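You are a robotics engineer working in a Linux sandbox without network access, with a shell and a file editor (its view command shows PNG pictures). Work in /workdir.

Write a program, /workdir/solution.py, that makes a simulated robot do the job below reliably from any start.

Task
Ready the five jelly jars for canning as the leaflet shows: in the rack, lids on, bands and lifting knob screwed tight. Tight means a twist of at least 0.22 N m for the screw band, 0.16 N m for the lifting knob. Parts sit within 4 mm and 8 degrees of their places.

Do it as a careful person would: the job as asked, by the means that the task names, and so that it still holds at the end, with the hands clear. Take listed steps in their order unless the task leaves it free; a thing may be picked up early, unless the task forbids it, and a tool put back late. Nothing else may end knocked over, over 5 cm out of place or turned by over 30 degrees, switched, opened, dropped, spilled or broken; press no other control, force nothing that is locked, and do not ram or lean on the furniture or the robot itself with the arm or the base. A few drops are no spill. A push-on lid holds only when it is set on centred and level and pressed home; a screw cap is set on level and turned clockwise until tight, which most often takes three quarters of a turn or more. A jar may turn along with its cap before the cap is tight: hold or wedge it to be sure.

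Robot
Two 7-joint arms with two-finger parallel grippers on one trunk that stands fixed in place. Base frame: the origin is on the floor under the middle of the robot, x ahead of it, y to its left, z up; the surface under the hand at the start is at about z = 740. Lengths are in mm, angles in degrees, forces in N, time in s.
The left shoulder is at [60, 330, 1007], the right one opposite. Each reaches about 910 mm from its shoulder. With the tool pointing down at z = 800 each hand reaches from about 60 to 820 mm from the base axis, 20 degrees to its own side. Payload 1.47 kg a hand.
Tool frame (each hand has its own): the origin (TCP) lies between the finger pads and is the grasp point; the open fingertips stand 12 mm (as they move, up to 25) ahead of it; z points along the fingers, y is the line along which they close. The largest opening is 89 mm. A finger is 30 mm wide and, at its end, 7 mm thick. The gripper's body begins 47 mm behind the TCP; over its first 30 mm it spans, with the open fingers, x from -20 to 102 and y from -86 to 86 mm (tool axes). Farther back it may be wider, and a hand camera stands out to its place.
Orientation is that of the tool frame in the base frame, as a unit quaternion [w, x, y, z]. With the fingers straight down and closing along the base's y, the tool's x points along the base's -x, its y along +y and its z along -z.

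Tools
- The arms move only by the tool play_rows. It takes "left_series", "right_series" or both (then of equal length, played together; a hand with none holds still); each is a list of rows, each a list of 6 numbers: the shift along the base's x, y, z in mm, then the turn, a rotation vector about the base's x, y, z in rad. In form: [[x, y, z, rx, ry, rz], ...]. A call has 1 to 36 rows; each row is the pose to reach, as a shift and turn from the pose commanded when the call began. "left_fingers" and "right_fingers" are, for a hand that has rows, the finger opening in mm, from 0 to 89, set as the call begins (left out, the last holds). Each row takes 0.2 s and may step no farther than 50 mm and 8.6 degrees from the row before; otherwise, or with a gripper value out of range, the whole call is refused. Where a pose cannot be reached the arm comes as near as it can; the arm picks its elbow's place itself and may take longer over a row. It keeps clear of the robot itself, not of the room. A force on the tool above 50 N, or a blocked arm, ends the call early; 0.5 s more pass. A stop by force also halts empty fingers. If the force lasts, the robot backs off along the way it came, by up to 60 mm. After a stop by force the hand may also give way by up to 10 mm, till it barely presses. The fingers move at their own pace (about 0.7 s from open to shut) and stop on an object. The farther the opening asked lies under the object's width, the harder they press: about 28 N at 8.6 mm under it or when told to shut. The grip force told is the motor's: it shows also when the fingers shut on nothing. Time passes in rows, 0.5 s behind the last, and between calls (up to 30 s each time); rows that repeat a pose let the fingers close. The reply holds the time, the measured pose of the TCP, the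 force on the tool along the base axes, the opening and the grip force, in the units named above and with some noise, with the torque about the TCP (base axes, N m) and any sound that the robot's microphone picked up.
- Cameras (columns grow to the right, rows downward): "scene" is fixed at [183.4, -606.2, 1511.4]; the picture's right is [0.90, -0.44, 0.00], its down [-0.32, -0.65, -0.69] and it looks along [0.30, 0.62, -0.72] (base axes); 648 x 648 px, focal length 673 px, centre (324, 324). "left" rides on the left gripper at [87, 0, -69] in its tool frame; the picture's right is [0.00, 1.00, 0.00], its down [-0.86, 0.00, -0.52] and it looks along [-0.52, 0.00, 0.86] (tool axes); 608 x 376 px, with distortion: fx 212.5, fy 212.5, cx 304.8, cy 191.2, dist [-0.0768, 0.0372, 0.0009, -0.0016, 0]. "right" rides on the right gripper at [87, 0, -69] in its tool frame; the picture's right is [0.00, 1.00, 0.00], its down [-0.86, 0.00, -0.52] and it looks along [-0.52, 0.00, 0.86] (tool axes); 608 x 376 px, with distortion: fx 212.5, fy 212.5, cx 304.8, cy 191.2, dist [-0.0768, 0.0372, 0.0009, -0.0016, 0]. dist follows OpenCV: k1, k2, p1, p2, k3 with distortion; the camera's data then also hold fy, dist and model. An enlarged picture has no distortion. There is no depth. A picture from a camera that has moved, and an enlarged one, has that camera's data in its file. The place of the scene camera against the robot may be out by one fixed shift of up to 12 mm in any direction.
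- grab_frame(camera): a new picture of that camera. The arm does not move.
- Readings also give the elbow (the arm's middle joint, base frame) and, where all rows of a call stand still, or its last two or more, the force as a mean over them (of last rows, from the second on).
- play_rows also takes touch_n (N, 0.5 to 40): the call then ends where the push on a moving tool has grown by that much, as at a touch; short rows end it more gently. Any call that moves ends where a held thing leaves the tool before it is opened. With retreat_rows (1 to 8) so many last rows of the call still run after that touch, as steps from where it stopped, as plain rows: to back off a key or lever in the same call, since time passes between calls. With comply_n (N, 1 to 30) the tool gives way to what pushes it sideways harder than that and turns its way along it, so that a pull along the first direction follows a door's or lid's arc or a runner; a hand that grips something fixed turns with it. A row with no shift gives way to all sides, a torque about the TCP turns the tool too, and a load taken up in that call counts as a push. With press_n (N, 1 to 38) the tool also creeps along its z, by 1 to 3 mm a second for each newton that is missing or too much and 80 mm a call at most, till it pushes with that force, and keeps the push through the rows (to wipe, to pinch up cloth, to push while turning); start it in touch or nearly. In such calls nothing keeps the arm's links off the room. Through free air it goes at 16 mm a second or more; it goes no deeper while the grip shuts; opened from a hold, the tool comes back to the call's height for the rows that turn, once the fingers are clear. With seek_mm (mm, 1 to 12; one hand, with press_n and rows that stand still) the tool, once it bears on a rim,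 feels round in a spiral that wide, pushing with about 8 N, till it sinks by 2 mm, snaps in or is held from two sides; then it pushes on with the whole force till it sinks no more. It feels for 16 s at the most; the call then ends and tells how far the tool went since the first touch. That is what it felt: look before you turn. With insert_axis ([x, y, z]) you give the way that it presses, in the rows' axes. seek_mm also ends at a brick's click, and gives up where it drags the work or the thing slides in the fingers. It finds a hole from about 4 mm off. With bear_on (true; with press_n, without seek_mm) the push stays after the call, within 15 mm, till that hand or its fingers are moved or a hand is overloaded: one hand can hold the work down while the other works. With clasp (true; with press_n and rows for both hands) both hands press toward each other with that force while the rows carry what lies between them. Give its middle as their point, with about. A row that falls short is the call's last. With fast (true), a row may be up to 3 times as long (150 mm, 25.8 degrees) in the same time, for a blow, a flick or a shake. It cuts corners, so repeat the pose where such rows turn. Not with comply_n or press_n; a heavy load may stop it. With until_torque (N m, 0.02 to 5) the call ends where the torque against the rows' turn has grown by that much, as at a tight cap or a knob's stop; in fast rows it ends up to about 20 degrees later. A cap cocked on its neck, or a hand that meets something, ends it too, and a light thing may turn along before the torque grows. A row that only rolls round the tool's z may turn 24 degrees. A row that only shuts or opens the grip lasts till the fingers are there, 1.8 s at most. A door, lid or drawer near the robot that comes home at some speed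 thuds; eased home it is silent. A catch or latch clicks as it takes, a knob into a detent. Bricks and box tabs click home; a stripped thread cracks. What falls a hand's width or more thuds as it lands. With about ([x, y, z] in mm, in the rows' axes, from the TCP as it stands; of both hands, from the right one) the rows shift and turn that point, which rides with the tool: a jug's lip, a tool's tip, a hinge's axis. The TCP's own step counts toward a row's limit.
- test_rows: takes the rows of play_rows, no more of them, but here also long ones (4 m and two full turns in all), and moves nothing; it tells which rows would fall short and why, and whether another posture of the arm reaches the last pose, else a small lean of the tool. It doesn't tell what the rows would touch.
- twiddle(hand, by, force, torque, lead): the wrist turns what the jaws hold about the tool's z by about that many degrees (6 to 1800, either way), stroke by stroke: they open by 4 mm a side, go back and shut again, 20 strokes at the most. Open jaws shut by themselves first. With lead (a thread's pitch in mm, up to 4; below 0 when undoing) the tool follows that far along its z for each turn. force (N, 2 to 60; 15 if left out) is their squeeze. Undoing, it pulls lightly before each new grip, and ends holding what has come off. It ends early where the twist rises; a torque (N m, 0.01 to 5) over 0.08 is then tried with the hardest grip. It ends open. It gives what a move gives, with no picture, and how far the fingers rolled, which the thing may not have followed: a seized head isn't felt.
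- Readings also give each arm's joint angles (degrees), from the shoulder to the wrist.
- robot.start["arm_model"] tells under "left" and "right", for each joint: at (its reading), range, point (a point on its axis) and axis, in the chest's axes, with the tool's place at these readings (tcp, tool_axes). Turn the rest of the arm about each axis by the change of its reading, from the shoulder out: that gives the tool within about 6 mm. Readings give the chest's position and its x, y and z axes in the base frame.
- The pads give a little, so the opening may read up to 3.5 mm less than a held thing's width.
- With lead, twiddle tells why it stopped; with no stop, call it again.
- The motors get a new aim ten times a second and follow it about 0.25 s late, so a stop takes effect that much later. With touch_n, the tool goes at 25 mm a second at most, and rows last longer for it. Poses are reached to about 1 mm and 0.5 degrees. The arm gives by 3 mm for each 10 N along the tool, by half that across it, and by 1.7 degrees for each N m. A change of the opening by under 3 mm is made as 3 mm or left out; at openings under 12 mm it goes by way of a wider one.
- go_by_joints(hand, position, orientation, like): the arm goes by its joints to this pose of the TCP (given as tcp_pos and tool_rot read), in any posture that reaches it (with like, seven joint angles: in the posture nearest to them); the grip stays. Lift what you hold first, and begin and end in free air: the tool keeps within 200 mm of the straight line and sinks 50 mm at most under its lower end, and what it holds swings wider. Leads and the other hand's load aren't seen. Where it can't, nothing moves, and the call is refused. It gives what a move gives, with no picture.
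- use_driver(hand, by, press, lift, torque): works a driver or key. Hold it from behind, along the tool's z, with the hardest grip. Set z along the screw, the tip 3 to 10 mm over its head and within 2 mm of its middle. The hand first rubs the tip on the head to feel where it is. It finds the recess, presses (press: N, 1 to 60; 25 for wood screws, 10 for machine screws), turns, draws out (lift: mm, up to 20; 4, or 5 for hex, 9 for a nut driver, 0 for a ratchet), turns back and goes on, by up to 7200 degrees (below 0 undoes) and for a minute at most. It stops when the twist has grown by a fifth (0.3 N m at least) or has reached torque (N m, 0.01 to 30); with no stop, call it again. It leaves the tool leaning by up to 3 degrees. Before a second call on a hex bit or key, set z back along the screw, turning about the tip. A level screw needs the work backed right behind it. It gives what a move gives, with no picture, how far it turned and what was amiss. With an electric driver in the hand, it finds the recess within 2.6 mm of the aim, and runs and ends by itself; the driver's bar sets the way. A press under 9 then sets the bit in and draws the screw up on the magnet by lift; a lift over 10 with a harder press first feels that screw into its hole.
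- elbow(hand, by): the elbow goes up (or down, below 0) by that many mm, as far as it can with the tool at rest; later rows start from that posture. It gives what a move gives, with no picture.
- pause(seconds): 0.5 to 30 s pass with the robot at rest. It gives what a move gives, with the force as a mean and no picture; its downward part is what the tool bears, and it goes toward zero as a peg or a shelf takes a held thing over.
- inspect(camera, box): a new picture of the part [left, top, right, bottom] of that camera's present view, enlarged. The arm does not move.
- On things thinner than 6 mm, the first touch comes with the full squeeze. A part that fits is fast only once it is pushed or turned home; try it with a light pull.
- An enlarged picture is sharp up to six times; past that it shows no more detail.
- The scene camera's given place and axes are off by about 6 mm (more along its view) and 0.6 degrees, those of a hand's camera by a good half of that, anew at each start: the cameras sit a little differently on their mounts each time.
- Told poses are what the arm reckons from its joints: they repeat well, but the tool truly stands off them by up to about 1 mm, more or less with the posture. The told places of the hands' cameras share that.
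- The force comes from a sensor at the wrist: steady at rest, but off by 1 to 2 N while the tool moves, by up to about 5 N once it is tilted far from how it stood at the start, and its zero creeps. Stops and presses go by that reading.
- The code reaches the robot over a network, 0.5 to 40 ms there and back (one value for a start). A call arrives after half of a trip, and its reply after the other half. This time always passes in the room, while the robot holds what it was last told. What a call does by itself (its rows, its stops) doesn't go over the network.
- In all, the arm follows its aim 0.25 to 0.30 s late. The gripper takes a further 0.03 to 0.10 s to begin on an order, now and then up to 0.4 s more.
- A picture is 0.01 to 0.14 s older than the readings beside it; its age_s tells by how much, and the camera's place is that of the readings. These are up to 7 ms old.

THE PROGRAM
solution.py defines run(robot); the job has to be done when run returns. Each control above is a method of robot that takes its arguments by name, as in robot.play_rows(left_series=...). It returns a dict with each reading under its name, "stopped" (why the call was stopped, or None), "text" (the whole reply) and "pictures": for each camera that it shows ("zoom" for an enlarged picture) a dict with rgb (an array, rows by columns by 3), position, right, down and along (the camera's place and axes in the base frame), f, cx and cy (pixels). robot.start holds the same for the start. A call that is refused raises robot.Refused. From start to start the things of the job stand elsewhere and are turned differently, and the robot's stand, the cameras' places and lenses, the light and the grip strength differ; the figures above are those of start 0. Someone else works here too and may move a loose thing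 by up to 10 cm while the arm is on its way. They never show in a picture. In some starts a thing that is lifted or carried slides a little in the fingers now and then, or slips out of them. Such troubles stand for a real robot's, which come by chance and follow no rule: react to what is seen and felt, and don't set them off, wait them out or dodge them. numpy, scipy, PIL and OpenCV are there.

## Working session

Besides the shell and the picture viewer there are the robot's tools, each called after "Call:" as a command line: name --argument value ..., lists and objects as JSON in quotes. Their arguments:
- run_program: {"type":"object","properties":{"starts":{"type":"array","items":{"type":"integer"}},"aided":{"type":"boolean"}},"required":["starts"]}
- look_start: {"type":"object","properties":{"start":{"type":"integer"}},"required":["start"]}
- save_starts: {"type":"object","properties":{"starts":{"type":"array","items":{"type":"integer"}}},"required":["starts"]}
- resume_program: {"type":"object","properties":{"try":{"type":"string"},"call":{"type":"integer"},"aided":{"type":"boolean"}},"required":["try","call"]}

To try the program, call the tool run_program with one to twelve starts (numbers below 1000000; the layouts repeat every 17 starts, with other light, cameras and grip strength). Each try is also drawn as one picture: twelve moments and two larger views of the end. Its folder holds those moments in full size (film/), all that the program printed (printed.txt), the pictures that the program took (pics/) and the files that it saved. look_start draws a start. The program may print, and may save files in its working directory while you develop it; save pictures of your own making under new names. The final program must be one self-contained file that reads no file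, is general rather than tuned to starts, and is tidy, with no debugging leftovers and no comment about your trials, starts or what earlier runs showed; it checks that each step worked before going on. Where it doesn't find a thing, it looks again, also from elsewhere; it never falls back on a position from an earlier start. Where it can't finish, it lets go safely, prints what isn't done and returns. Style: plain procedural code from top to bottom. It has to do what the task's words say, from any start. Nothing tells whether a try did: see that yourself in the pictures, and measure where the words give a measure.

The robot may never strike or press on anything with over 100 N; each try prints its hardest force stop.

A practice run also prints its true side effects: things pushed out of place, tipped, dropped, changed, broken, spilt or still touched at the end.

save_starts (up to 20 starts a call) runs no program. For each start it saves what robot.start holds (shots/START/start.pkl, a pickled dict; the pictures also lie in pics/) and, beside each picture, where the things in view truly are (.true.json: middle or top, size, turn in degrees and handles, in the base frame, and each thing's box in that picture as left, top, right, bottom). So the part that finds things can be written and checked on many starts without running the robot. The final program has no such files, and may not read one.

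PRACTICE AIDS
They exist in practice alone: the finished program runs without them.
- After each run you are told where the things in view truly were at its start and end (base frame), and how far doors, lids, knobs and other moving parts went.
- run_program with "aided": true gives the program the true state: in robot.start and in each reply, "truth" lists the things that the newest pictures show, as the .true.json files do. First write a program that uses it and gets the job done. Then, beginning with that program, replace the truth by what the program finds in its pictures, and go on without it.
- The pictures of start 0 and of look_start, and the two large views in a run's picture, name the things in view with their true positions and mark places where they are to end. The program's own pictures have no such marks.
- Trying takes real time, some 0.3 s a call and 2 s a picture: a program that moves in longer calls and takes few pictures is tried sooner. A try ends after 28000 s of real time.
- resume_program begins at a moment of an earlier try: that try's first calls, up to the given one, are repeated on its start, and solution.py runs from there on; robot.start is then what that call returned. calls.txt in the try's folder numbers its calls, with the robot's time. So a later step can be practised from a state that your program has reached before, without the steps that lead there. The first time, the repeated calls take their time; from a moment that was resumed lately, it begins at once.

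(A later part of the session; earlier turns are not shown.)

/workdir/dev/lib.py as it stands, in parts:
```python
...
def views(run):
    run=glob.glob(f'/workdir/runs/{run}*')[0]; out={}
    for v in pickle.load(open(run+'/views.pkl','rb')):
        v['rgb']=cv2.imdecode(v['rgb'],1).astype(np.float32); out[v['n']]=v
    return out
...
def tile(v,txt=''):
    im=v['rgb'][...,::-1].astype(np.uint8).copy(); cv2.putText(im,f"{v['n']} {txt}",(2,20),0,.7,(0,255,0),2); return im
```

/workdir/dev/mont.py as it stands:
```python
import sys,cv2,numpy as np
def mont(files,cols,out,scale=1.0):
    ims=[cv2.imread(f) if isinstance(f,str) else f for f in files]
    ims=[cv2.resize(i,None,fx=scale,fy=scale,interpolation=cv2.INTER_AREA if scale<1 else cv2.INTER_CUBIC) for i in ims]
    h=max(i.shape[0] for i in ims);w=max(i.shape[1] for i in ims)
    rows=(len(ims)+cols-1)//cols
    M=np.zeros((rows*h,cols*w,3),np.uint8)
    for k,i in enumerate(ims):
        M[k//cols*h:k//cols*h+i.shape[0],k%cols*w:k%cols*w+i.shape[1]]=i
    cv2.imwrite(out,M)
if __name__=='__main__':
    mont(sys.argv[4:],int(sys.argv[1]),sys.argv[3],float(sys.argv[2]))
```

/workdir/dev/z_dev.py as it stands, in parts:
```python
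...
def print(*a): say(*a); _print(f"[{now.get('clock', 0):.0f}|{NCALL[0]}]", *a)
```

```bash
cd /workdir; for s in 41 42 43 36 44 34; do echo == $s; n=$(grep -n "pick knob" runs/031_start$s/log.txt | cut -d: -f1 | tr '\n' ' '); echo $n; done; for s in 41 42 34; do echo == $s; awk '/== state 35/{f=1} f' runs/031_start$s/log.txt | head -32 | cut -c1-230; done
```

```text
== 41
192 304
== 42
189 302
== 43
191 350
== 36
189 297 302
== 44
392
== 34
308
== 41
[1075|652] == state 35
[1080|654] pick knob left 0
[1084|656]    knob 4 132 (array([701.3, 407.6, 782.7]), array([ -2.,  -1., 100.]))
[1089|658]    feel False [-0.5  0.5 -0.2] [0.5, -0.3, -0.4]
[1091|660]    gap 39.6 27.8 [-5 44 -2 79  1 56  0]
[1095|662]    rack l 34 [ 683.8   58.3  746.  -288.6] (array([-0.2,  1.3]), -19.0)
[1104|665]    feel True [ 0.1 -0.4  1.8] [0.2, -0.6, -0.4]
[1106|666]    twist 10 False [683.8  57.5 891.4] 97 [-2.5, 1.2, 6.5] T 0.05 0.02 39.6 [ 380.1 -480.   989.9] [-0.1, -0.1, 0.3]
[1111|667]    twist 250.0 False [684.6  58.9 890.2] -153 [-1.6, 1.9, 9.5] T 0.05 0.02 39.6 [ 380. -480.  990.] [-0.1, -0.2, 0.3]
[1114|668]    feel False [ -0.4   0.  -14. ] [2.3, 1.1, -9.2]
[1114|668] Mishap: the knob has not caught on its thread.
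[1122|670]   !! stopped in row 14 (left hand): the force on the tool passed its limit at 150 N (the readings are from after the stop); the commanded pose is now the measured one 
[1122|671]    feel True [ 0.   0.  69.5] [0.3, -1.1, -12.6]
[1140|680]    knob 3 21 None
[1147|684] stock knob []
[1159|703] stock knob [[840, -612]]
[1175|710]    knob 3 28 None
[1183|714] stock knob []
[1195|733] stock knob [[840, -612]]
[1212|740]    knob 3 25 None
[1219|744] stock knob []
[1233|763] stock knob [[840, -612]]
[1250|771]    knob 3 25 None
[1257|775] stock knob []
[1272|794] stock knob [[840, -612]]
[1288|801]    knob 3 26 None
[1296|805] stock knob []
[1309|824] stock knob [[840, -612]]
[1325|831]    knob 3 27 None
[1333|835] stock knob []
[1347|854] stock knob [[840, -612]]
[1362|861]    knob 3 20 None
== 42
[1051|639] == state 35
[1056|641] pick knob left 0
[1060|643]    knob 4 130 (array([630.1, 398.8, 782.3]), array([ -2.1,  -0. , 100. ]))
[1065|645]    feel False [-0.4  0.1 -0.2] [-0.3, 0.4, -0.4]
[1068|647]    gap 40.0 28.0 [ -4  31  -2 102   1  47  -1]
[1071|649]    rack l 37 [ 660.8   37.2  746.  -289. ] (array([ 0.8, -0.8]), -19.0)
[1080|652]    feel True [-0.5  0.3  1.3] [-0.1, 0.6, 0.3]
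[1082|653]    twist 10 False [660.2  37.1 890.8] 94 [-2.1, 2.2, 5.3] T 0.04 -0.03 40.0 [ 379.9 -480.   989.8] [0.3, 0.5, -0.5]
[1087|654]    twist 250.0 False [661.1  37.9 889.9] -156 [-4.4, 5.0, 9.5] T 0.03 -0.03 40.0 [ 379.8 -479.9  989.9] [0.2, 0.5, -0.2]
[1091|655]    feel False [ -0.5  -0.1 -14. ] [2.7, 1.4, -9.1]
[1091|655] Mishap: the knob has not caught on its thread.
[1098|657]   !! stopped in row 14 (left hand): the force on the tool passed its limit at 160 N (the readings are from after the stop); the commanded pose is now the measured one 
[1099|658]    feel True [ 0.  0. 70.] [-0.1, -0.1, -12.7]
[1115|667]    knob 3 24 None
[1122|671] stock knob []
[1136|690] stock knob [[436, -538]]
[1152|697]    knob 3 19 None
[1159|701] stock knob [[422, -598]]
[1172|707]    knob 3 20 None
[1180|711] stock knob [[400, -644]]
[1194|718]    knob 3 10 None
[1201|722] stock knob [[384, -674]]
[1214|728]    knob 3 14 None
[1221|732] stock knob [[374, -698]]
[1234|738]    knob 3 12 None
[1241|742] stock knob [[366, -714]]
[1254|748]    knob 3 11 None
[1261|752] stock knob [[360, -724]]
[1276|759]    knob 3 11 None
[1283|763] stock knob [[358, -734]]
[1283|763] Mishap: the knob can't be made ready.
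[1297|770]    knob 3 12 None
== 34
[1042|637] == state 35
[1044|638] Mishap: the right arm can't take up its posture.
[1051|642] pick knob left 0
[1054|644]    knob 4 140 (array([398.8, 263.1, 782.8]), array([ -2. ,  -0.6, 100. ]))
[1059|646]    feel False [ 0.  -0.7 -0.3] [0.0, 0.5, 0.2]
[1062|648]    gap 39.2 27.7 [ -6  -5  18 153   2  31  -1]
[1064|650]    rack l 39 [ 526.2   93.9  746.  -288. ] (array([ 0.2, -0.1]), -18.0)
[1073|653]    feel True [-0.4  0.4  2. ] [-0.1, 0.4, 0.1]
[1075|654]    twist 10 False [525.8  94.5 891.5] 94 [-2.7, 2.6, 7.2] T 0.02 -0.04 39.2 [ 380.2 -480.3  990.6] [0.6, 0.8, 0.3]
[1081|655]    twist 250.0 False [525.8  94.2 890.4] -156 [-3.9, 4.1, 10.5] T 0.03 -0.05 39.2 [ 380.1 -480.3  990.6] [0.4, 0.6, 0.2]
[1084|656]    feel True [  0.2   1.  -14. ] [-3.3, 3.5, -4.2]
[1097|661]    twist 260.0 False [526.   95.3 883. ] -156 [-2.9, 4.2, 10.9] T 0.03 -0.04 39.6 [ 380.1 -480.3  990.6] [0.5, 0.6, 0.5]
[1112|666]    twist 260.0 False [526.5  95.3 883. ] -157 [-4.1, 3.6, 10.3] T 0.02 -0.04 39.2 [ 380.1 -480.3  990.6] [0.4, 1.0, 0.5]
[1126|671]    twist 260.0 False [526.   94.9 884.3] -157 [-3.7, 1.4, 10.5] T 0.03 -0.03 39.6 [ 380.1 -480.3  990.6] [0.5, 0.8, 0.7]
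[1141|676]    twist 260.0 False [526.6  95.1 884.5] -157 [-4.4, 4.2, 9.7] T 0.0 -0.05 39.6 [ 380.1 -480.3  990.6] [0.3, 1.1, 0.5]
[1155|681]    twist 260.0 False [525.9  94.9 883.4] -157 [-4.4, 1.4, 9.3] T 0.03 -0.04 39.2 [ 380.1 -480.4  990.6] [0.5, 1.0, 0.8]
[1169|686]    twist 260.0 False [526.5  94.8 883.5] -157 [-4.8, 2.4, 9.7] T 0.03 -0.04 39.6 [ 380.1 -480.3  990.6] [0.3, 1.0, 0.7]
[1183|691]    twist 260.0 False [526.8  95.  884.2] -156 [-1.6, 1.8, 10.4] T 0.02 -0.05 39.2 [ 380.1 -480.4  990.6] [0.2, 1.0, 0.7]
[1192|696]    twist 260.0 True [526.6  95.3 884.1] 38 [0.3, 0.3, 0.1] T -0.19 -0.04 40.0 [ 380.3 -480.4  990.5] [0.2, 0.9, 0.8]
[1194|697]    twist 1.5 False [526.6  95.3 884. ] 37 [-5.5, 2.9, 12.1] T 0.16 -0.04 40.0 [ 380.  -480.3  990.6] [0.2, 1.0, 0.7]
[1195|698]    twist 1.5 False [526.7  95.2 884. ] 36 [-4.9, 2.6, 10.6] T 0.15 -0.05 40.0 [ 380.  -480.3  990.6] [0.2, 1.0, 0.8]
[1196|699]    twist 1.5 False [526.7  95.2 884. ] 34 [-4.0, 2.3, 8.8] T 0.18 -0.04 40.0 [ 380.1 -480.3  990.6] [0.3, 0.9, 0.7]
[1197|700]    twist 1.5 False [526.8  95.2 884. ] 33 [-4.6, 2.8, 10.5] T 0.19 -0.05 40.0 [ 380.1 -480.3  990.6] [0.3, 1.1, 0.8]
[1198|701]    twist 1.5 False [526.8  95.2 884. ] 31 [-4.7, 3.1, 10.5] T 0.22 -0.04 40.0 [ 380.  -480.3  990.6] [0.4, 1.0, 0.8]
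[1200|702]    twist 1.5 False [526.9  95.1 884. ] 30 [-4.7, 3.1, 10.5] T 0.23 -0.04 40.0 [ 380.  -480.3  990.6] [0.3, 0.9, 0.7]
[1201|703]    twist 1.5 False [526.9  95.1 884. ] 28 [-4.1, 2.5, 8.9] T 0.27 -0.04 40.0 [ 380.1 -480.3  990.6] [0.2, 1.1, 0.9]
[1202|704]    twist 1.5 False [526.9  95.1 884. ] 27 [-5.0, 3.0, 10.5] T 0.25 -0.04 40.0 [ 380.1 -480.3  990.6] [0.3, 0.9, 0.9]
[1203|705]    twist 1.5 False [527.  95. 884.] 25 [-5.0, 2.7, 10.5] T 0.29 -0.04 40.0 [ 380.  -480.3  990.6] [0.1, 1.1, 0.9]
[1204|706]    twist 1.5 False [527.  95. 884.] 24 [-4.4, 1.9, 8.8] T 0.28 -0.05 40.0 [ 380.1 -480.3  990.6] [0.3, 1.0, 0.7]
[1205|707]    twist 1.5 False [527.1  95.  883.9] 22 [-5.2, 2.3, 10.7] T 0.25 -0.04 40.0 [ 380.  -480.3  990.6] [0.3, 1.1, 0.8]
[1206|708]    twist 1.5 False [527.1  94.9 883.9] 21 [-5.3, 2.4, 10.7] T 0.27 -0.04 40.0 [ 380.  -480.3  990.6] [0.3, 1.1, 0.9]
[1208|709]    twist 1.5 False [527.5  95.  883.9] 20 [-3.4, 1.8, 9.8] T 0.43 -0.04 40.0 [ 380.1 -480.4  990.6] [0.2, 1.0, 0.9]
```

```bash
cd /workdir; for s in 37 40 47 35; do echo == $s; grep -nE "held moved|!!|Mishap|NOT hold" runs/031_start$s/log.txt | awk '!/held moved \[ ?-?0\.[0-9]? +-?0\.[0-9]? +-?0\.[0-9]? ?\] [01]\./' | cut -c1-170 | head -30; done; echo; for s in 34 36 39 41 42 43 44 50; do echo == $s; grep -nE "held moved|!!|NOT" runs/031_start$s/log.txt | awk '!/held moved \[ ?-?[01]\.[0-9]? +-?0\.[0-9]? +-?0\.[0-9]? ?\] [01]\./' | cut -c1-150 | head -12; done
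```

```text
== 37
37:[108|73]   !! stopped in row 5 (left hand): the held thing left the tool; the commanded pose is now the measured one stopped in row 5 (left hand): the held thing left 
38:[108|73] Mishap: the left hand was stopped on its way.
39:[108|73]    NOT holding jar 39.9 0.1
== 40
70:[197|132]   !! stopped in row 4 (left hand): the held thing left the tool; the commanded pose is now the measured one stopped in row 4 (left hand): the held thing left
71:[197|132] Mishap: the left hand was stopped on its way.
72:[197|132]    NOT holding jar 39.6 0.1
113:[335|242] Mishap: the fingers met something beside the jar.
153:[433|316] Mishap: the fingers met something beside the jar.
179:[498|360] Mishap: the fingers met something beside the jar.
== 47
49:[140|99]    NOT holding jar 48.3 23.1
50:[140|99] Mishap: the jar has slipped out.
51:[140|99]    NOT holding jar 48.3 23.1
151:[362|269]    held moved [-1.2  0.4  0.4] 0.3
198:[481|353]   !! stopped in row 8 (left hand): the held thing left the tool; the commanded pose is now the measured one stopped in row 8 (left hand): the held thing lef
199:[481|353] Mishap: the left hand was stopped on its way.
200:[481|353]    NOT holding band 44.8 0.0
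219:[532|404]    held moved [-1.3 -0.  -2.2] 18.0
234:[608|484] Mishap: no band is found.
244:[631|501] Mishap: no band can be brought to the rack.
== 35
28:[84|57]    held moved [ 0.1 -0.2  2.9] 0.2
82:[235|156]   !! stopped in row 12 (right hand): the held thing left the tool; the commanded pose is now the measured one heard: thud | stopped in row 12 (right hand): t
83:[235|156] Mishap: the right hand was stopped on its way.
84:[235|156]    NOT holding lid 40.0 0.0
118:[311|216]    held moved [ 1.7 -0.1  0.6] 0.2
205:[507|366] Mishap: the place for the band can't be seen.
206:[510|367]   !! stopped in row 11 (left hand): the held thing left the tool; the commanded pose is now the measured one heard: thud | stopped in row 11 (left hand): th
207:[514|368]   !! None heard: thud, thud
227:[562|397]    NOT holding band 49.1 18.2
228:[562|397] Mishap: the fingers missed the band.
247:[596|423]    NOT holding band 49.1 18.8
248:[596|423] Mishap: the fingers missed the band.

== 34
== 36
140:[358|257]    held moved [ 0.9  0.2 -1. ] 0.7
312:[1140|678]   !! stopped in row 22 (left hand): the force on the tool passed its limit at 50 N (the readings are from after the stop); the commande
== 39
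140:[363|253]    held moved [ 0.1  0.5 -4.2] 0.6
156:[409|285]    band l free q0.15 NOT FOUND near [543.6 213.1 762.2]
== 41
126:[331|233]    jar r level q0.45 NOT FOUND near [768.5  44.7 818. ]
129:[337|239]    lid r level q0.38 NOT FOUND near [769.3  43.9 842.3]
131:[337|239]    held moved [-1.6  0.2  2.9] 0.9
314:[1122|670]   !! stopped in row 14 (left hand): the force on the tool passed its limit at 150 N (the readings are from after the stop); the command
== 42
84:[227|155]    held moved [-0.5  1.3 -0. ] 0.1
117:[299|212]    held moved [-0.   1.2  0. ] 0.3
173:[433|310]    held moved [ 0.5 -0.2 -1.4] 0.7
312:[1098|657]   !! stopped in row 14 (left hand): the force on the tool passed its limit at 160 N (the readings are from after the stop); the command
== 43
175:[455|323]    band l level q0.47 NOT FOUND near [640.3 137.5 828. ]
360:[1206|740]   !! stopped in row 15 (left hand): the force on the tool passed its limit at 158 N (the readings are from after the stop); the command
== 44
402:[1271|812]   !! stopped in row 14 (left hand): the held thing left the tool; the commanded pose is now the measured one stopped in row 14 (left ha
== 50
```

```bash
cd /workdir; sed -n '/\[104|/,/\[135|/p' runs/031_start37/log.txt | cut -c1-150 | head -12; echo ...; sed -n '/\[19[0-9]|/,/\[26[0-9]|/p' runs/031_start40/log.txt | cut -c1-150 | head -8; echo; grep -n -A14 "Mishap: the jar has slipped" runs/031_start47/log.txt | cut -c1-150;  grep -B8 "Mishap: the jar has slipped" runs/031_start47/log.txt | cut -c1-150; echo; grep -B9 -A24 "Mishap: the left hand was stopped" runs/031_start47/log.txt | cut -c1-150
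```

```text
[104|70]    feel False [-0.2  0.4  0.3] [-0.2, -0.2, -0.3]
[107|72]    gap 54.3 28.0 [-14  43  10  78  -8  58   4]
[107|72] put 4
[108|73]   !! stopped in row 5 (left hand): the held thing left the tool; the commanded pose is now the measured one stopped in row 5 (left hand): the
[108|73] Mishap: the left hand was stopped on its way.
[108|73]    NOT holding jar 39.9 0.1
[115|78]    rack l 73 [612.5  80.7 746.   -3. ] (array([-0.5, -0.3]), -93.0)
[117|80]    jar l level q0.25 NOT FOUND near [685.4  76.9 818. ]
[117|80]    jar l free q0.68 [700.1  71.7 823.4] d[14.7 -5.2  5.4] tilt 11.3 err [148.5 -59.9   6.1] t0
[120|82]    jar l level q0.29 NOT FOUND near [685.4  76.9 818. ]
[120|82]    jar l free q0.69 [700.6  81.8 824.6] d[15.3  4.9  6.6] tilt 11.6 err [149.2 -40.6   7.3] t0
[123|84]    jar l level q0.25 NOT FOUND near [638.6 148.8 818. ]
...
[193|129]    feel False [-0.2 -0.6 -0.4] [0.1, 0.1, -0.1]
[196|131]    gap 54.4 28.4 [-11  29   3 106  -4  29   2]
[196|131] put 0
[197|132]   !! stopped in row 4 (left hand): the held thing left the tool; the commanded pose is now the measured one stopped in row 4 (left hand): th
[197|132] Mishap: the left hand was stopped on its way.
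[197|132]    NOT holding jar 39.6 0.1
[206|137]    rack l 42 [709.7 148.6 746.   -2.5] (array([-0.3,  0.6]), -92.0)
[207|139]    jar l level q0.24 NOT FOUND near [782.6 145.5 818. ]

50:[140|99] Mishap: the jar has slipped out.
51-[140|99]    NOT holding jar 48.3 23.1
52-[150|105]    rack r 56 [574.8 -56.8 746.   -4. ] (array([-0.2,  0.2]), -94.0)
53-[152|108]    jar r level q0.86 [647.6 -61.3 818.1] d[0.  0.6 0.1] tilt 0.1 err [-0.4  0.7  0.1] t0
54-[155|110]    jar r level q0.31 NOT FOUND near [602.2  10.8 818. ]
55-[155|110]    jar r free q0.71 [615.   19.3 820.5] d[12.9  8.5  2.5] tilt 4.5 err [-30.2  81.7   2.6] t0
56-[158|112]    jar r level q0.30 NOT FOUND near [602.2  10.8 818. ]
57-[158|112]    jar r free q0.67 [606.5  24.9 822.3] d[ 4.3 14.   4.3] tilt 11.6 err [93.2 40.3  5.1] t0
58-[161|114]    jar r level q0.79 [518.6  -9.7 818. ] d[-0.2  0.2 -0. ] tilt 0.0 err [ 0.6  0.3 -0. ] t0
59-[163|116]    jar r level q0.18 NOT FOUND near [512.8 -95.5 818. ]
60-[163|116]    jar r free q0.65 [526.2 -88.4 820.2] d[13.4  7.1  2.2] tilt 4.3 err [-63.2  40.2   2.3] t0
61-[166|118]    jar r level q0.29 NOT FOUND near [512.8 -95.5 818. ]
62-[166|118]    jar r free q0.69 [518.2 -81.2 820.2] d[ 5.4 14.3  2.2] tilt 4.8 err [  1.9 -68.7   2.4] t0
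63-[169|120]    jar r level q0.87 [ 592.1 -127.9  818. ] d[-0.2 -0.3 -0. ] tilt 0.0 err [ 0.2  0.1 -0. ] t0
64-[174|124]    jar l free q0.90 [555.4 301.3 819.5] d[-0.6 -0.7  0.5] tilt 0.3 err [-0.7  0.4  0.5] t0
[126|89]    jar l free q0.86 [547.4 213.5 819.5] d[-0.6 -0.5  0.5] tilt 0.4 err [-0.6  0.7  0.5] t0
[126|89] pick jar left 0
[128|91]    jar l free q0.89 [547.3 213.5 819. ] d[-0.1 -0.  -0.5] tilt 0.3 err [-0.5  0.6  0. ] t0
[132|93]    feel False [ 0.3  0.1 -0.5] [0.0, 0.0, 0.1]
[135|95]    gap 48.3 23.4 [  2  16  11 120  -5  43 -25]
[135|95] put 2
[138|98]    rack l 54 [574.7 -57.  746.   -4.1] (array([-0.3, -0. ]), -94.0)
[140|99]    NOT holding jar 48.3 23.1
[140|99] Mishap: the jar has slipped out.

[463|340]    feel True [ 0.3 -0.5  3.7] [0.0, 0.1, 0.9]
[467|344]    band l level q0.98 [602.8  11.2 828. ] d[ 0.4 -0.2 -0. ] tilt 0.1 err [-0.2  0.2  0.5] t0
[470|346]    band l free q0.98 [459.8 327.1 761.9] d[-0.2 -0.9 -0.1] tilt 0.7 err [-1.3 -0.9 -0.6] t0
[470|346] pick band left 0
[473|348]    band l free q0.99 [460.5 327.9 762.1] d[0.7 0.8 0.2] tilt 0.2 err [-0.6 -0.1 -0.4] t0
[476|350]    feel False [-0.2 -0.6  0.1] [0.3, 0.3, 0.4]
[478|352]    gap 57.5 28.0 [-13   6  13 143  -3  30   2]
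[478|352] put 3
[481|353]   !! stopped in row 8 (left hand): the held thing left the tool; the commanded pose is now the measured one stopped in row 8 (left hand): th
[481|353] Mishap: the left hand was stopped on its way.
[481|353]    NOT holding band 44.8 0.0
[488|358]    rack r 36 [574.7 -57.  746.   -4.1] 
[489|360]    band r level q0.78 [648.9 -62.  827.9] d[ 1.4  0.1 -0.1] tilt 0.1
[491|362]    band r level q0.90 [603.1  11.6 828. ] d[ 1.   0.9 -0. ] tilt 0.0
[492|364]    band r level q0.78 [519.9  -8.5 827.9] d[ 1.1  1.5 -0.1] tilt 0.1
[494|366]    band r level q0.26 NOT FOUND near [512.8 -95.6 828. ]
[494|366]    band r free q0.54 [523.1 -89.1 848.2] d[10.4  6.5 20.2] tilt 20.0
[496|368]    band r level q0.23 NOT FOUND near [512.8 -95.6 828. ]
[496|368]    band r free q0.50 [516.2 -84.6 849.9] d[ 3.5 11.  21.9] tilt 1.0
[499|370]    band r level q0.69 [ 593.9 -127.7  827.9] d[ 1.6  0.1 -0.1] tilt 0.1
[510|390] stock band [[692, 362]]
[517|393]    band l free q0.68 [694.  363.4 744.9] d[  2.    1.4 -17.1] tilt 9.7
[517|393] pick band left 15
[520|395]    band l free q0.73 [693.9 363.2 745. ] d[-0.  -0.2  0. ] tilt 12.5
[522|397]    feel False [0.6 0.2 1.1] [0.0, 0.5, 2.8]
[526|400]    gap 56.7 27.8 [  0  40  -5  91   7  43 -20]
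[526|400] put 3
[530|402]    lid l level q1.00 [511.4 -95.1 819.9] d[-1.3  0.5 -0.1] tilt 0.0 err [ 0.4  0.9 -0.6] t0
[532|404]    band l free q0.72 [509.5 -93.8 855.4] d[-1.4  1.3  1.7] tilt 17.9 err [  2.1  -2.4 -13.8] t165
[532|404]    held moved [-1.3 -0.  -2.2] 18.0
[538|407]    feel False [ 0.2 -0.2  0.1] [0.2, 0.2, 0.0]
[542|411]    band l level q0.47 NOT FOUND near [511.4 -95.1 828. ]
[542|411]    band l free q0.63 [511.7 -95.2 822.7] d[ 0.2 -0.1 -5.3] tilt 14.3 err [ -2.    1.5 -12.5] t180
[545|413]    band l level q0.44 NOT FOUND near [511.4 -95.1 828. ]
```

```bash
cd /workdir; sed -n '80,104p;190,226p' runs/031_start35/log.txt | cut -c1-140
```

```text
[233|155]    gap 48.8 21.1 [-3 37  6 95 -5 40  3]
[233|155] put 2
[235|156]   !! stopped in row 12 (right hand): the held thing left the tool; the commanded pose is now the measured one heard: thud | stoppe
[235|156] Mishap: the right hand was stopped on its way.
[235|156]    NOT holding lid 40.0 0.0
[243|161]    rack l 39 [697.1  36.  746.    0.9] (array([ 0.1, -0. ]), -89.0)
[245|163]    lid l level q0.56 NOT FOUND near [770.1  37.1 820. ]
[245|163]    lid l free q0.86 NOT FOUND near [770.1  37.1 820. ]
[247|165]    lid l level q0.69 NOT FOUND near [770.1  37.1 820. ]
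[247|165]    lid l free q0.84 NOT FOUND near [770.1  37.1 820. ]
[250|167]    lid l level q0.53 NOT FOUND near [718.6 105.8 820. ]
[250|167]    lid l free q0.83 NOT FOUND near [718.6 105.8 820. ]
[252|169]    lid l level q0.51 NOT FOUND near [718.6 105.8 820. ]
[252|169]    lid l free q0.86 NOT FOUND near [718.6 105.8 820. ]
[255|171]    lid l level q0.61 NOT FOUND near [637.4  78.  820. ]
[255|171]    lid l free q0.84 NOT FOUND near [637.4  78.  820. ]
[258|173]    lid l level q0.56 NOT FOUND near [637.4  78.  820. ]
[258|173]    lid l free q0.80 NOT FOUND near [637.4  78.  820. ]
[260|175]    lid l level q0.60 NOT FOUND near [638.7  -7.8 820. ]
[260|175]    lid l free q0.82 NOT FOUND near [638.7  -7.8 820. ]
[263|177]    lid l level q0.55 NOT FOUND near [638.7  -7.8 820. ]
[263|177]    lid l free q0.86 NOT FOUND near [638.7  -7.8 820. ]
[265|179]    lid l level q0.55 NOT FOUND near [720.8 -33.1 820. ]
[265|179]    lid l free q0.80 NOT FOUND near [720.8 -33.1 820. ]
[268|181]    lid l level q0.66 NOT FOUND near [720.8 -33.1 820. ]
[485|348]    band l free q1.00 [660.7 522.7 753.7] d[-1.3  2.7 -8.3] tilt 0.4 err [-0.3 -0.4 -1.8] t0
[485|348] pick band left 8
[488|350]    band l free q1.00 [660.7 522.6 753.9] d[ 0.  -0.1  0.3] tilt 0.4 err [-0.3 -0.4 -1.6] t0
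[491|352]    feel False [-0.1 -0.4  0.3] [0.0, -0.5, -0.7]
[493|354]    gap 57.1 27.8 [-15  38  -2  96   2  37  -1]
[493|354] put 1
[496|356]    jar l level q0.67 [718.5 105.9 818.1] d[-0.5  0.3  0.1] tilt 0.1 err [-0.5  0.9  0.1] t0
[496|356]    lid l level q0.83 NOT FOUND near [718.4 105.5 820. ]
[498|358]    rack l 37 [697.   35.9 746.    0.9] (array([-0. , -0.1]), -89.0)
[500|360]    jar l level q0.64 [718.6 105.7 818.1] d[-0.1 -0.3  0.1] tilt 0.1 err [-0.4  0.7  0.1] t0
[500|360]    lid l level q0.87 NOT FOUND near [718.5 105.7 820. ]
[502|362]    rack l 38 [697.1  35.9 746.    0.9] (array([ 0.1, -0.1]), -89.0)
[504|364]    jar l level q0.71 [719.2 106.3 818.1] d[-0.3  0.4  0.1] tilt 0.1 err [0.1 1.3 0.1] t0
[504|364]    lid l level q0.82 NOT FOUND near [718.5 105.7 820. ]
[507|366]    rack l 38 [697.   35.9 746.    0.9] (array([ 0. , -0.1]), -89.0)
[507|366] Mishap: the place for the band can't be seen.
[510|367]   !! stopped in row 11 (left hand): the held thing left the tool; the commanded pose is now the measured one heard: thud | stopped
[514|368]   !! None heard: thud, thud
[527|371]    feel True [-0.1  0.4  3.9] [0.0, -0.2, 0.1]
[535|376]    rack l 37 [697.2  35.7 746.    0.9] 
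[536|378]    band l level q0.23 NOT FOUND near [770.2  36.8 828. ]
[536|378]    band l free q0.53 [778.7  34.3 845. ] d[ 8.4 -2.6 17. ] tilt 0.8
[540|380]    band l level q0.26 NOT FOUND near [770.2  36.8 828. ]
[540|380]    band l free q0.48 NOT FOUND near [770.2  36.8 828. ]
[542|382]    band l level q0.36 NOT FOUND near [718.7 105.5 828. ]
[542|382]    band l free q0.62 [720.4 105.1 823.5] d[ 1.6 -0.4 -4.5] tilt 1.5
[545|384]    band l level q0.44 NOT FOUND near [718.7 105.5 828. ]
[545|384]    band l free q0.63 [720.8 106.2 824.7] d[ 2.1  0.7 -3.3] tilt 0.6
[548|386]    band l level q0.18 NOT FOUND near [637.5  77.7 828. ]
[548|386]    band l free q0.55 [649.3  73.1 846.6] d[11.8 -4.6 18.6] tilt 9.7
[551|388]    band l level q0.20 NOT FOUND near [637.5  77.7 828. ]
[551|388]    band l free q0.54 [649.8  80.9 846.6] d[12.3  3.2 18.6] tilt 9.3
[554|390]    band l level q0.65 [640.5  -8.  828. ] d[ 1.7  0.1 -0. ] tilt 0.1
[555|392]    band l level q0.77 [722.5 -32.5 828. ] d[ 1.7  0.8 -0. ] tilt 0.0
[555|392] pick band left 15
[557|394]    band l free q0.59 [720.  104.8 822.3] d[-0.4 -0.3 -1.2] tilt 0.3
[560|396]    feel False [-0.1  0.2 -0.6] [0.0, -0.4, 0.0]
```

```bash
cd /workdir; n=$(grep -n "a band has jammed" runs/031_start44/log.txt | cut -d: -f1); sed -n "$((n-22)),$((n+32))p" runs/031_start44/log.txt | cut -c1-150
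```

```text
[602|411]    rack l 34 [663.3  37.8 746.   -2.3] (array([ 0.3, -0.2]), -92.0)
[602|411] turn 3 214 144
[607|413]    feel False [ 0.2 -0.4 -0.1] [0.4, 0.2, 0.5]
[612|416]    feel False [ 0.  0. -1.] [0.4, 0.1, 0.0]
[618|418]    both (array([ 3.2,  5. , -0.2]), [4.2, 4.7, 0.5]) (array([-1. , -2.1, -1.7]), [-2.8, -5.1, -2.4])
[619|419]    both (array([ 0.2,  0.7, -0.1]), [5.2, 4.6, 0.5]) (array([-1. , -0.1, -0.8]), [-3.2, -4.9, -2.2])
[622|421]    turned [0.6, -0.1, 0.4] [-2.3, -2.9, -1.6] [588.9  81.6 790.6] [  18   54   38  107 -136   79  141]
[625|424]    band l free q0.97 [605.6  82.1 830.9] d[1.3 1.3 2.9] tilt 0.7 err [-0.4  0.1  1.4] t0
[630|426]    feel False [-0.1 -0.4  0.4] [0.7, 0.0, 0.7]
[640|431]    twist 96.0 False [606.8  82.4 832.5] -48 [2.4, -0.5, 3.9] T 0.03 -0.04 57.1 [589.6  82.6 791.2] [-1.6, -0.4, -5.6]
[651|436]    twist 96.0 False [607.1  82.5 831.5] -48 [1.0, 0.7, 4.1] T 0.03 -0.04 57.6 [590.2  82.4 790.7] [0.1, -0.6, -5.8]
[662|441]    twist 96.0 False [606.9  82.8 832.8] -48 [1.4, -0.3, 4.5] T 0.04 -0.02 57.1 [590.4  82.4 791. ] [-0.3, 0.0, -6.2]
[673|446]    twist 96.0 False [606.3  83.3 832.3] -48 [0.1, 2.0, 4.5] T 0.03 -0.07 56.4 [590.7  82.1 790.7] [0.6, -2.1, -6.6]
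[683|451]    twist 96.0 True [605.8  82.8 832.6] -20 [1.3, 0.0, 1.5] T -0.11 0.11 57.1 [590.6  82.6 791.6] [-0.2, 0.0, -3.2]
[684|452]    twist 1.5 False [606.   82.3 831.3] -21 [0.4, -0.5, 3.1] T 0.15 -0.14 57.1 [590.7  82.2 790.2] [0.6, 0.5, -4.7]
[685|453]    twist 1.5 False [606.4  82.2 831.1] -23 [0.0, 0.0, 4.3] T 0.16 -0.16 57.1 [590.8  82.2 790.1] [0.9, 0.2, -5.9]
[686|454]    twist 1.5 False [606.4  82.5 831.3] -24 [0.0, -0.4, 4.3] T 0.15 -0.14 56.9 [590.8  82.4 790.3] [0.9, 0.6, -6.0]
[687|455]    twist 1.5 False [606.5  82.6 831.5] -26 [0.0, -0.4, 3.8] T 0.21 -0.22 56.9 [590.6  82.6 790.5] [0.8, 0.7, -5.3]
[688|456]    twist 1.5 False [606.6  82.4 831.5] -27 [0.6, -0.6, 3.3] T 0.23 -0.2 56.9 [590.6  82.5 790.6] [0.6, 0.7, -5.1]
[690|457]    twist 1.5 False [606.4  82.5 831.2] -28 [0.8, -1.1, 4.0] T 0.36 -0.36 56.9 [590.5  82.5 790.3] [0.2, 1.3, -6.0]
[691|458]    twist 1.5 False [606.6  82.1 831.1] -30 [0.2, -1.1, 4.0] T 0.56 -0.55 56.4 [590.8  82.3 790.2] [0.6, 1.0, -5.7]
[694|461]    band l free q0.91 [606.8  82.6 825.7] d[1.3 0.5 2.7] tilt 0.2 err [-0.1  0.6  1.2] t0
[694|461] Mishap: a band has jammed before it was down.
[707|468]    rack l 32 [666.1  39.8 746.  -71.7] (array([1.1, 0.8]), -162.0)
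[719|473]    rack l 32 [665.4  39.9 746.  -71.7] (array([0.4, 0.9]), -162.0)
[719|473] turn 3 144 144
[724|476]    feel False [-0.   0.8 -0.5] [0.8, 0.0, 0.4]
[729|479]    feel False [-1.1 -0.   0.4] [0.1, 0.2, -0.3]
[732|481]    both (array([0., 0., 0.]), [-1.7, -1.2, 0.7]) (array([-0.4, -0. , -1.1]), [0.4, 0.3, -2.5])
[733|482]    both (array([0., 0., 0.]), [-2.1, -0.9, 0.9]) (array([0.1, 0.6, 0.5]), [-0.8, -0.6, -2.8])
[735|484]    turned [0.7, 0.2, 0.6] [-0.7, -0.2, -0.2] [591.4  83.1 790.4] [  17   55   39  106 -136   80  140]
[737|486]    band l free q0.93 [607.4  83.5 823.5] d[ 1.1  0.6 -4.5] tilt 0.1 err [0.4 0.5 1. ] t0
[742|488]    feel False [-0.  -0.1  0.2] [0.8, 0.0, 0.5]
[747|493]    twist 96.0 True [607.8  83.6 833.8] 47 [2.1, 0.6, 1.4] T -0.3 0.28 57.1 [590.8  82.6 790.4] [-1.0, 0.2, 0.0]
[748|494]    twist 1.5 False [608.   83.4 833.8] 46 [0.7, 1.8, 4.7] T 0.04 -0.06 57.1 [591.   82.6 790.4] [0.0, -0.6, -0.1]
[749|495]    twist 1.5 False [608.   83.2 833.7] 45 [0.1, 0.7, 4.0] T 0.2 -0.27 57.1 [591.   82.5 790.4] [0.4, -0.6, -0.2]
[750|496]    twist 1.5 False [607.7  83.4 833.5] 44 [0.1, 0.8, 4.7] T 0.1 -0.17 57.1 [590.9  82.9 790.4] [0.2, -0.2, -0.2]
[752|497]    twist 1.5 False [607.8  83.4 833.3] 42 [1.3, 0.1, 2.8] T 0.13 -0.16 56.9 [591.   82.9 790.4] [0.2, 0.2, -0.3]
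[753|498]    twist 1.5 False [607.9  83.3 833.3] 41 [1.0, 0.0, 3.5] T 0.12 -0.12 56.9 [591.1  82.8 790.4] [0.5, 0.6, -0.3]
[754|499]    twist 1.5 False [608.1  83.1 833.2] 40 [0.0, 0.2, 4.0] T 0.37 -0.36 56.9 [591.2  82.7 790.4] [1.1, 0.4, -0.2]
[755|500]    twist 0.2 False [607.6  83.4 833.2] 39 [0.1, 0.6, 5.5] T 0.41 -0.41 56.4 [590.7  82.9 790.4] [-0.3, 0.1, -0.2]
[760|504]    band l free q0.93 [606.9  83.4 823.4] d[-0.5 -0.   0.4] tilt 0.1 err [-0.1  0.4  0.9] t0
[763|506] == state 32
[767|509]    rack l 33 [665.8  40.3 746.  -71.7] (array([0.8, 0.3]), -162.0)
[767|509] turn 4 216 144
[772|511]    feel False [ 0.  -0.2  0. ] [0.7, 0.1, 0.3]
[778|514]    feel False [ 0.4  0.1 -0.2] [0.3, 0.3, -0.2]
[784|516]    both (array([3.7, 5.7, 0. ]), [5.1, 4.6, 0.4]) (array([-0.5, -3.1, -1.5]), [-2.1, -5.0, -2.1])
[785|517]    both (array([-0.8,  0.5,  0. ]), [3.8, 5.9, 0.3]) (array([-0.8,  0.4, -0.6]), [-2.4, -4.9, -2.5])
[788|520]    turned [0.8, 0.4, 0.4] [-0.6, 0.6, -2.7] [591.9  83.9 789.5] [  18   55   38  106 -136   79  140]
[792|523]    band l free q0.98 [605.7  84.  829.1] d[-1.   0.8  1.1] tilt 0.4 err [-0.3  1.   0.6] t0
[796|525]    feel False [ 0.8 -1.3  0. ] [0.6, 0.1, 0.6]
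[807|530]    twist 96.0 False [606.3  83.8 833.4] -48 [1.3, -1.2, 5.3] T 0.04 -0.03 57.6 [592.   83.9 789.4] [-0.6, 2.0, -4.5]
[818|535]    twist 96.0 False [606.   83.9 833.4] -48 [2.6, -1.0, 3.9] T 0.03 -0.03 57.6 [591.8  83.7 789.4] [-1.3, 1.4, -4.7]
[829|540]    twist 96.0 False [606.3  84.  832.4] -48 [1.7, -1.4, 3.5] T 0.03 -0.03 56.9 [592.3  83.6 789.3] [-0.2, 1.7, -4.7]
```

```bash
cd /workdir; n=$(grep -n "band does not get tight" runs/031_start44/log.txt | cut -d: -f1); sed -n "$((n-44)),$((n+1))p" runs/031_start44/log.txt | cut -c1-130 | awk 'NR<14 || NR%3==0'; sed -n '105,135p' runs/031_start35/log.txt | grep -E "lid r|lid l|put|stock" | cut -c1-130 | head -20; cd dev; python - <<'P'
from lib import *
V=views('031_start35'); W=views('031_start47')
ks=[k for k in V if 182<k<215]; print(ks)
print([k for k in W if 385<k<420])
P
```

```text
[878|575]    twist 1.5 False [605.6  82.9 833.3] 40 [1.0, 0.3, 2.5] T 0.01 -0.1 56.9 [592.2  84.2 789.3] [0.8, -0.1, -1.4]
[884|580]    twist 96.0 True [606.1  83.5 834.1] 47 [1.7, 0.6, 0.2] T -0.17 0.12 57.6 [591.9  83.9 789.3] [-0.1, 0.0, -0.5]
[885|581]    twist 1.5 False [606.6  83.2 833.8] 47 [-1.4, 1.2, 5.9] T 0.26 -0.33 57.6 [592.5  83.8 789. ] [1.6, -0.2, -0.3]
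[886|582]    twist 1.5 False [606.4  83.5 833.7] 45 [-0.5, 1.1, 3.6] T 0.27 -0.34 57.6 [592.2  84.  789. ] [1.0, -0.3, -0.2]
[887|583]    twist 1.5 False [606.4  83.3 833.5] 44 [-1.5, 1.4, 4.9] T 0.26 -0.35 57.1 [592.3  83.9 789. ] [1.9, -0.2, 0.2]
[888|584]    twist 1.5 False [606.6  83.2 833.4] 42 [-1.5, 1.7, 4.7] T 0.13 -0.25 57.1 [592.4  83.9 789. ] [2.3, -0.4, 0.2]
[890|585]    twist 1.5 False [606.5  83.2 833.2] 40 [-0.1, 0.7, 2.9] T -0.02 -0.08 56.9 [592.4  84.  789. ] [2.0, -0.3, -1.2]
[895|590]    twist 96.0 True [606.3  84.  834.5] 47 [2.2, 0.7, 0.9] T -0.09 0.06 57.6 [591.8  84.1 789.3] [-0.5, 0.0, -0.1]
[896|591]    twist 1.5 False [606.7  83.6 834.3] 47 [1.0, 0.6, 4.3] T 0.14 -0.18 57.6 [592.2  84.  789.3] [0.2, 0.1, -0.6]
[898|592]    twist 1.5 False [606.5  83.5 834.2] 45 [0.5, 1.4, 4.5] T 0.26 -0.35 57.6 [592.   84.  789.3] [-0.1, -0.6, -0.1]
[899|593]    twist 1.5 False [606.5  83.4 833.9] 44 [1.1, 0.5, 3.1] T 0.15 -0.21 57.1 [592.2  84.  789.3] [0.3, -0.5, -1.3]
[900|594]    twist 1.5 False [606.3  83.2 833.8] 42 [0.4, 1.4, 4.8] T 0.04 -0.12 57.1 [592.   83.7 789.2] [1.1, -0.4, -0.3]
[901|595]    twist 1.5 False [606.   83.  833.6] 40 [1.0, 1.3, 4.7] T -0.01 -0.04 56.9 [592.   83.8 789.2] [1.2, -0.4, -0.7]
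[908|601]    twist 1.5 False [606.1  84.  835.1] 47 [2.5, 0.6, 2.7] T 0.06 -0.12 57.6 [591.6  84.1 789.3] [-0.2, -0.3, -1.0]
[911|604]    twist 1.5 False [605.6  83.5 834.4] 42 [0.2, 1.4, 2.9] T 0.1 -0.21 57.1 [591.6  84.2 789.3] [0.3, -0.9, 0.0]
[919|611]    twist 1.5 False [606.9  83.2 833.9] 46 [0.2, 1.0, 3.7] T 0.07 -0.16 57.6 [592.2  83.5 789.4] [0.5, -1.0, -0.6]
[922|614]    twist 1.5 False [606.1  83.  833.7] 42 [0.1, 1.3, 3.1] T 0.02 -0.12 57.1 [592.   83.7 789.4] [0.3, -0.8, -0.4]
[930|621]    twist 1.5 False [606.8  84.1 834.5] 46 [-0.4, 0.6, 4.7] T 0.19 -0.28 57.6 [591.6  83.8 789.4] [1.0, 0.6, -1.0]
[934|624]    twist 1.5 False [606.7  83.8 833.7] 41 [0.6, 0.9, 4.0] T 0.02 -0.09 57.1 [591.4  83.8 789.4] [0.6, -0.3, -0.9]
[942|631]    twist 1.5 False [606.5  83.5 833.8] 47 [0.7, 0.1, 3.7] T 0.16 -0.23 57.6 [591.7  83.7 789.5] [0.6, -0.4, -1.0]
[946|634]    twist 1.5 False [606.3  83.9 833.2] 42 [0.8, 0.4, 3.0] T 0.19 -0.26 57.1 [591.4  84.  789.5] [0.6, -0.4, -0.7]
[953|641]    twist 96.0 True [605.2  84.3 834.8] 47 [1.7, 0.7, 0.4] T -0.21 0.18 57.6 [590.4  84.2 789.3] [-0.3, 0.3, -0.3]
[956|644]    twist 1.5 False [606.   84.2 834.5] 43 [0.0, 1.1, 4.4] T 0.14 -0.23 57.1 [590.8  84.1 789.3] [1.4, 0.0, -0.4]
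[959|646] Mishap: the band does not get tight.
[268|181]    lid l free q0.82 NOT FOUND near [720.8 -33.1 820. ]
[282|201] stock lid [[696, -218], [784, -218], [696, -130], [784, -130], [596, -88]]
[290|204]    lid l level q0.38 NOT FOUND near [596. -88. 766.]
[290|204]    lid l level q0.41 NOT FOUND near [596. -88. 745.]
[290|204]    lid l level q0.41 NOT FOUND near [596. -88. 752.]
[290|204]    lid l free q0.87 [596.5 -92.5 754.7] d[  0.5  -4.5 -11.3] tilt 13.6 err [ 0.5 -4.1  3.3] t163
[290|204] pick lid left 15
[297|207]    lid l free q0.99 [596.4 -88.2 749.8] d[-0.2  4.3 -4.9] tilt 16.9 err [ 0.3  0.1 -1.6] t163
[304|212] put 1
[311|216]    lid l level q0.97 [721.5 104.2 843.6] d[ 1.6 -0.9 -0. ] tilt 0.1 err [ 1.5 -0.8 -0.9] t178
[320|223]    lid l level q0.67 [718.7 106.  820. ] d[-0.6  0.7  0. ] tilt 0.0 err [-0.3  1.  -2.5] t180
[328|227]    lid r level q0.94 [ 699.6 -221.5  766. ] d[ 3.6 -3.5 -0. ] tilt 0.0 err [-0.4 -0.5  0.5] t0
[328|227] pick lid right 0
[330|229]    lid r level q0.95 [ 699.6 -220.9  765.9] d[-0.   0.7 -0.1] tilt 0.1 err [-0.4  0.1  0.4] t0
[336|233] put 3
[341|237]    lid r level q0.95 [638.2  -8.5 842.2] d[-0.4 -0.2 -0.1] tilt 0.1 err [-0.8 -0.5 -0.3] t0
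[349|244]    lid r level q0.81 [639.   -7.7 820. ] d[ 0.6 -0.2 -0. ] tilt 0.1 err [-0.   0.3 -0.5] t0
[352|246]    lid r level q0.96 [ 700.5 -133.2  766. ] d[ 4.5 -3.2 -0. ] tilt 0.0 err [-0.5 -0.2  0.5] t0
[352|246] pick lid right 8
[354|248]    lid r level q0.94 [ 700.7 -133.2  765.9] d[ 0.2  0.  -0.1] tilt 0.1 err [-0.3 -0.2  0.4] t0
[185, 186, 188, 189, 191, 192, 194, 195, 197, 198, 200, 201, 204, 207, 214]
[386, 387, 389, 390, 393, 395, 402, 404, 411, 413, 415, 417, 419]
```

```bash
cd /workdir; sed -n '/\[829|540/,/\[878|575/p' runs/031_start44/log.txt | cut -c1-140; cd dev; python - <<'P'
from lib import *
V=views('031_start35'); W=views('031_start47')
mont([tile(V[k],'35') for k in (204,207,216,223,227,244)]+[tile(W[k],'47') for k in (346,348,393,395,404,411)],3,'/workdir/tmp/m.png',.7)
P
```

```text
[829|540]    twist 96.0 False [606.3  84.  832.4] -48 [1.7, -1.4, 3.5] T 0.03 -0.03 56.9 [592.3  83.6 789.3] [-0.2, 1.7, -4.7]
[841|545]    twist 96.0 False [606.8  84.  833. ] -48 [2.8, 0.2, 3.1] T 0.04 -0.05 56.9 [592.4  84.1 789.4] [-1.4, 0.3, -5.4]
[850|550]    twist 96.0 True [606.1  84.4 833. ] -20 [0.7, 0.0, 0.8] T -0.13 0.11 57.6 [592.8  84.1 789.4] [-0.1, 0.5, -2.9]
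[851|551]    twist 1.5 False [606.1  84.  832.8] -21 [-2.2, 1.0, 5.4] T 0.17 -0.2 57.6 [592.8  83.9 789.2] [0.5, 1.1, -2.1]
[852|552]    twist 1.5 False [606.3  83.9 832.8] -22 [-0.9, 0.5, 3.8] T 0.26 -0.29 57.6 [592.8  83.8 789.2] [0.6, 0.9, -1.7]
[853|553]    twist 1.5 False [607.1  83.6 832.9] -24 [-0.9, 0.1, 5.1] T 0.22 -0.28 57.1 [592.8  83.8 789.2] [0.7, 0.8, -2.2]
[854|554]    twist 1.5 False [607.2  83.7 832.7] -26 [-0.3, -0.3, 4.8] T 0.13 -0.19 57.1 [592.8  83.9 789.2] [0.7, 0.5, -1.0]
[856|555]    twist 1.5 False [607.3  83.7 832.5] -27 [0.1, -0.1, 4.5] T 0.05 -0.11 56.9 [592.8  83.9 789.2] [1.3, 0.5, -0.8]
[862|560]    twist 96.0 True [606.4  83.8 834.8] 48 [2.3, -0.1, 0.7] T -0.07 0.02 57.6 [592.2  84.  789.3] [-0.5, 1.0, -1.0]
[863|561]    twist 1.5 False [606.7  83.4 834.8] 47 [1.5, 0.0, 4.2] T 0.17 -0.25 57.6 [592.5  83.8 789.3] [0.2, 0.2, -0.9]
[864|562]    twist 1.5 False [606.7  83.5 834.7] 46 [0.3, 0.9, 5.0] T 0.2 -0.29 57.6 [592.6  83.9 789.3] [0.9, -0.1, -0.6]
[865|563]    twist 1.5 False [606.3  83.3 834.5] 44 [0.3, 1.6, 5.2] T 0.18 -0.26 57.1 [592.5  84.  789.3] [1.1, -0.1, -0.6]
[866|564]    twist 1.5 False [606.1  83.  834.1] 42 [-0.4, 1.7, 5.4] T 0.11 -0.2 57.1 [592.5  84.  789.3] [1.3, 0.0, -0.2]
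[867|565]    twist 1.5 False [606.   83.  833.9] 41 [0.1, 0.8, 3.0] T 0.05 -0.15 56.9 [592.5  84.1 789.3] [0.6, -0.5, -0.6]
[873|570]    twist 96.0 True [605.8  83.6 834. ] 47 [1.6, 0.0, 0.3] T -0.18 0.15 57.6 [592.   84.2 789.3] [0.0, 0.7, -0.5]
[874|571]    twist 1.5 False [606.2  83.2 833.9] 47 [0.1, 0.3, 4.9] T 0.13 -0.18 57.6 [592.4  84.  789.3] [1.1, 0.6, -1.1]
[875|572]    twist 1.5 False [606.   83.2 833.8] 45 [1.9, 0.4, 3.1] T 0.2 -0.26 57.6 [592.2  84.1 789.3] [0.3, -0.2, -0.8]
[876|573]    twist 1.5 False [606.   83.2 833.5] 43 [-0.5, 1.3, 5.2] T 0.18 -0.27 57.1 [592.3  84.  789.3] [1.5, 0.1, -0.3]
[877|574]    twist 1.5 False [605.7  83.  833.5] 42 [1.7, 0.3, 2.3] T 0.08 -0.15 57.1 [592.2  84.2 789.3] [0.3, -0.1, -1.0]
[878|575]    twist 1.5 False [605.6  82.9 833.3] 40 [1.0, 0.3, 2.5] T 0.01 -0.1 56.9 [592.2  84.2 789.3] [0.8, -0.1, -1.4]
```

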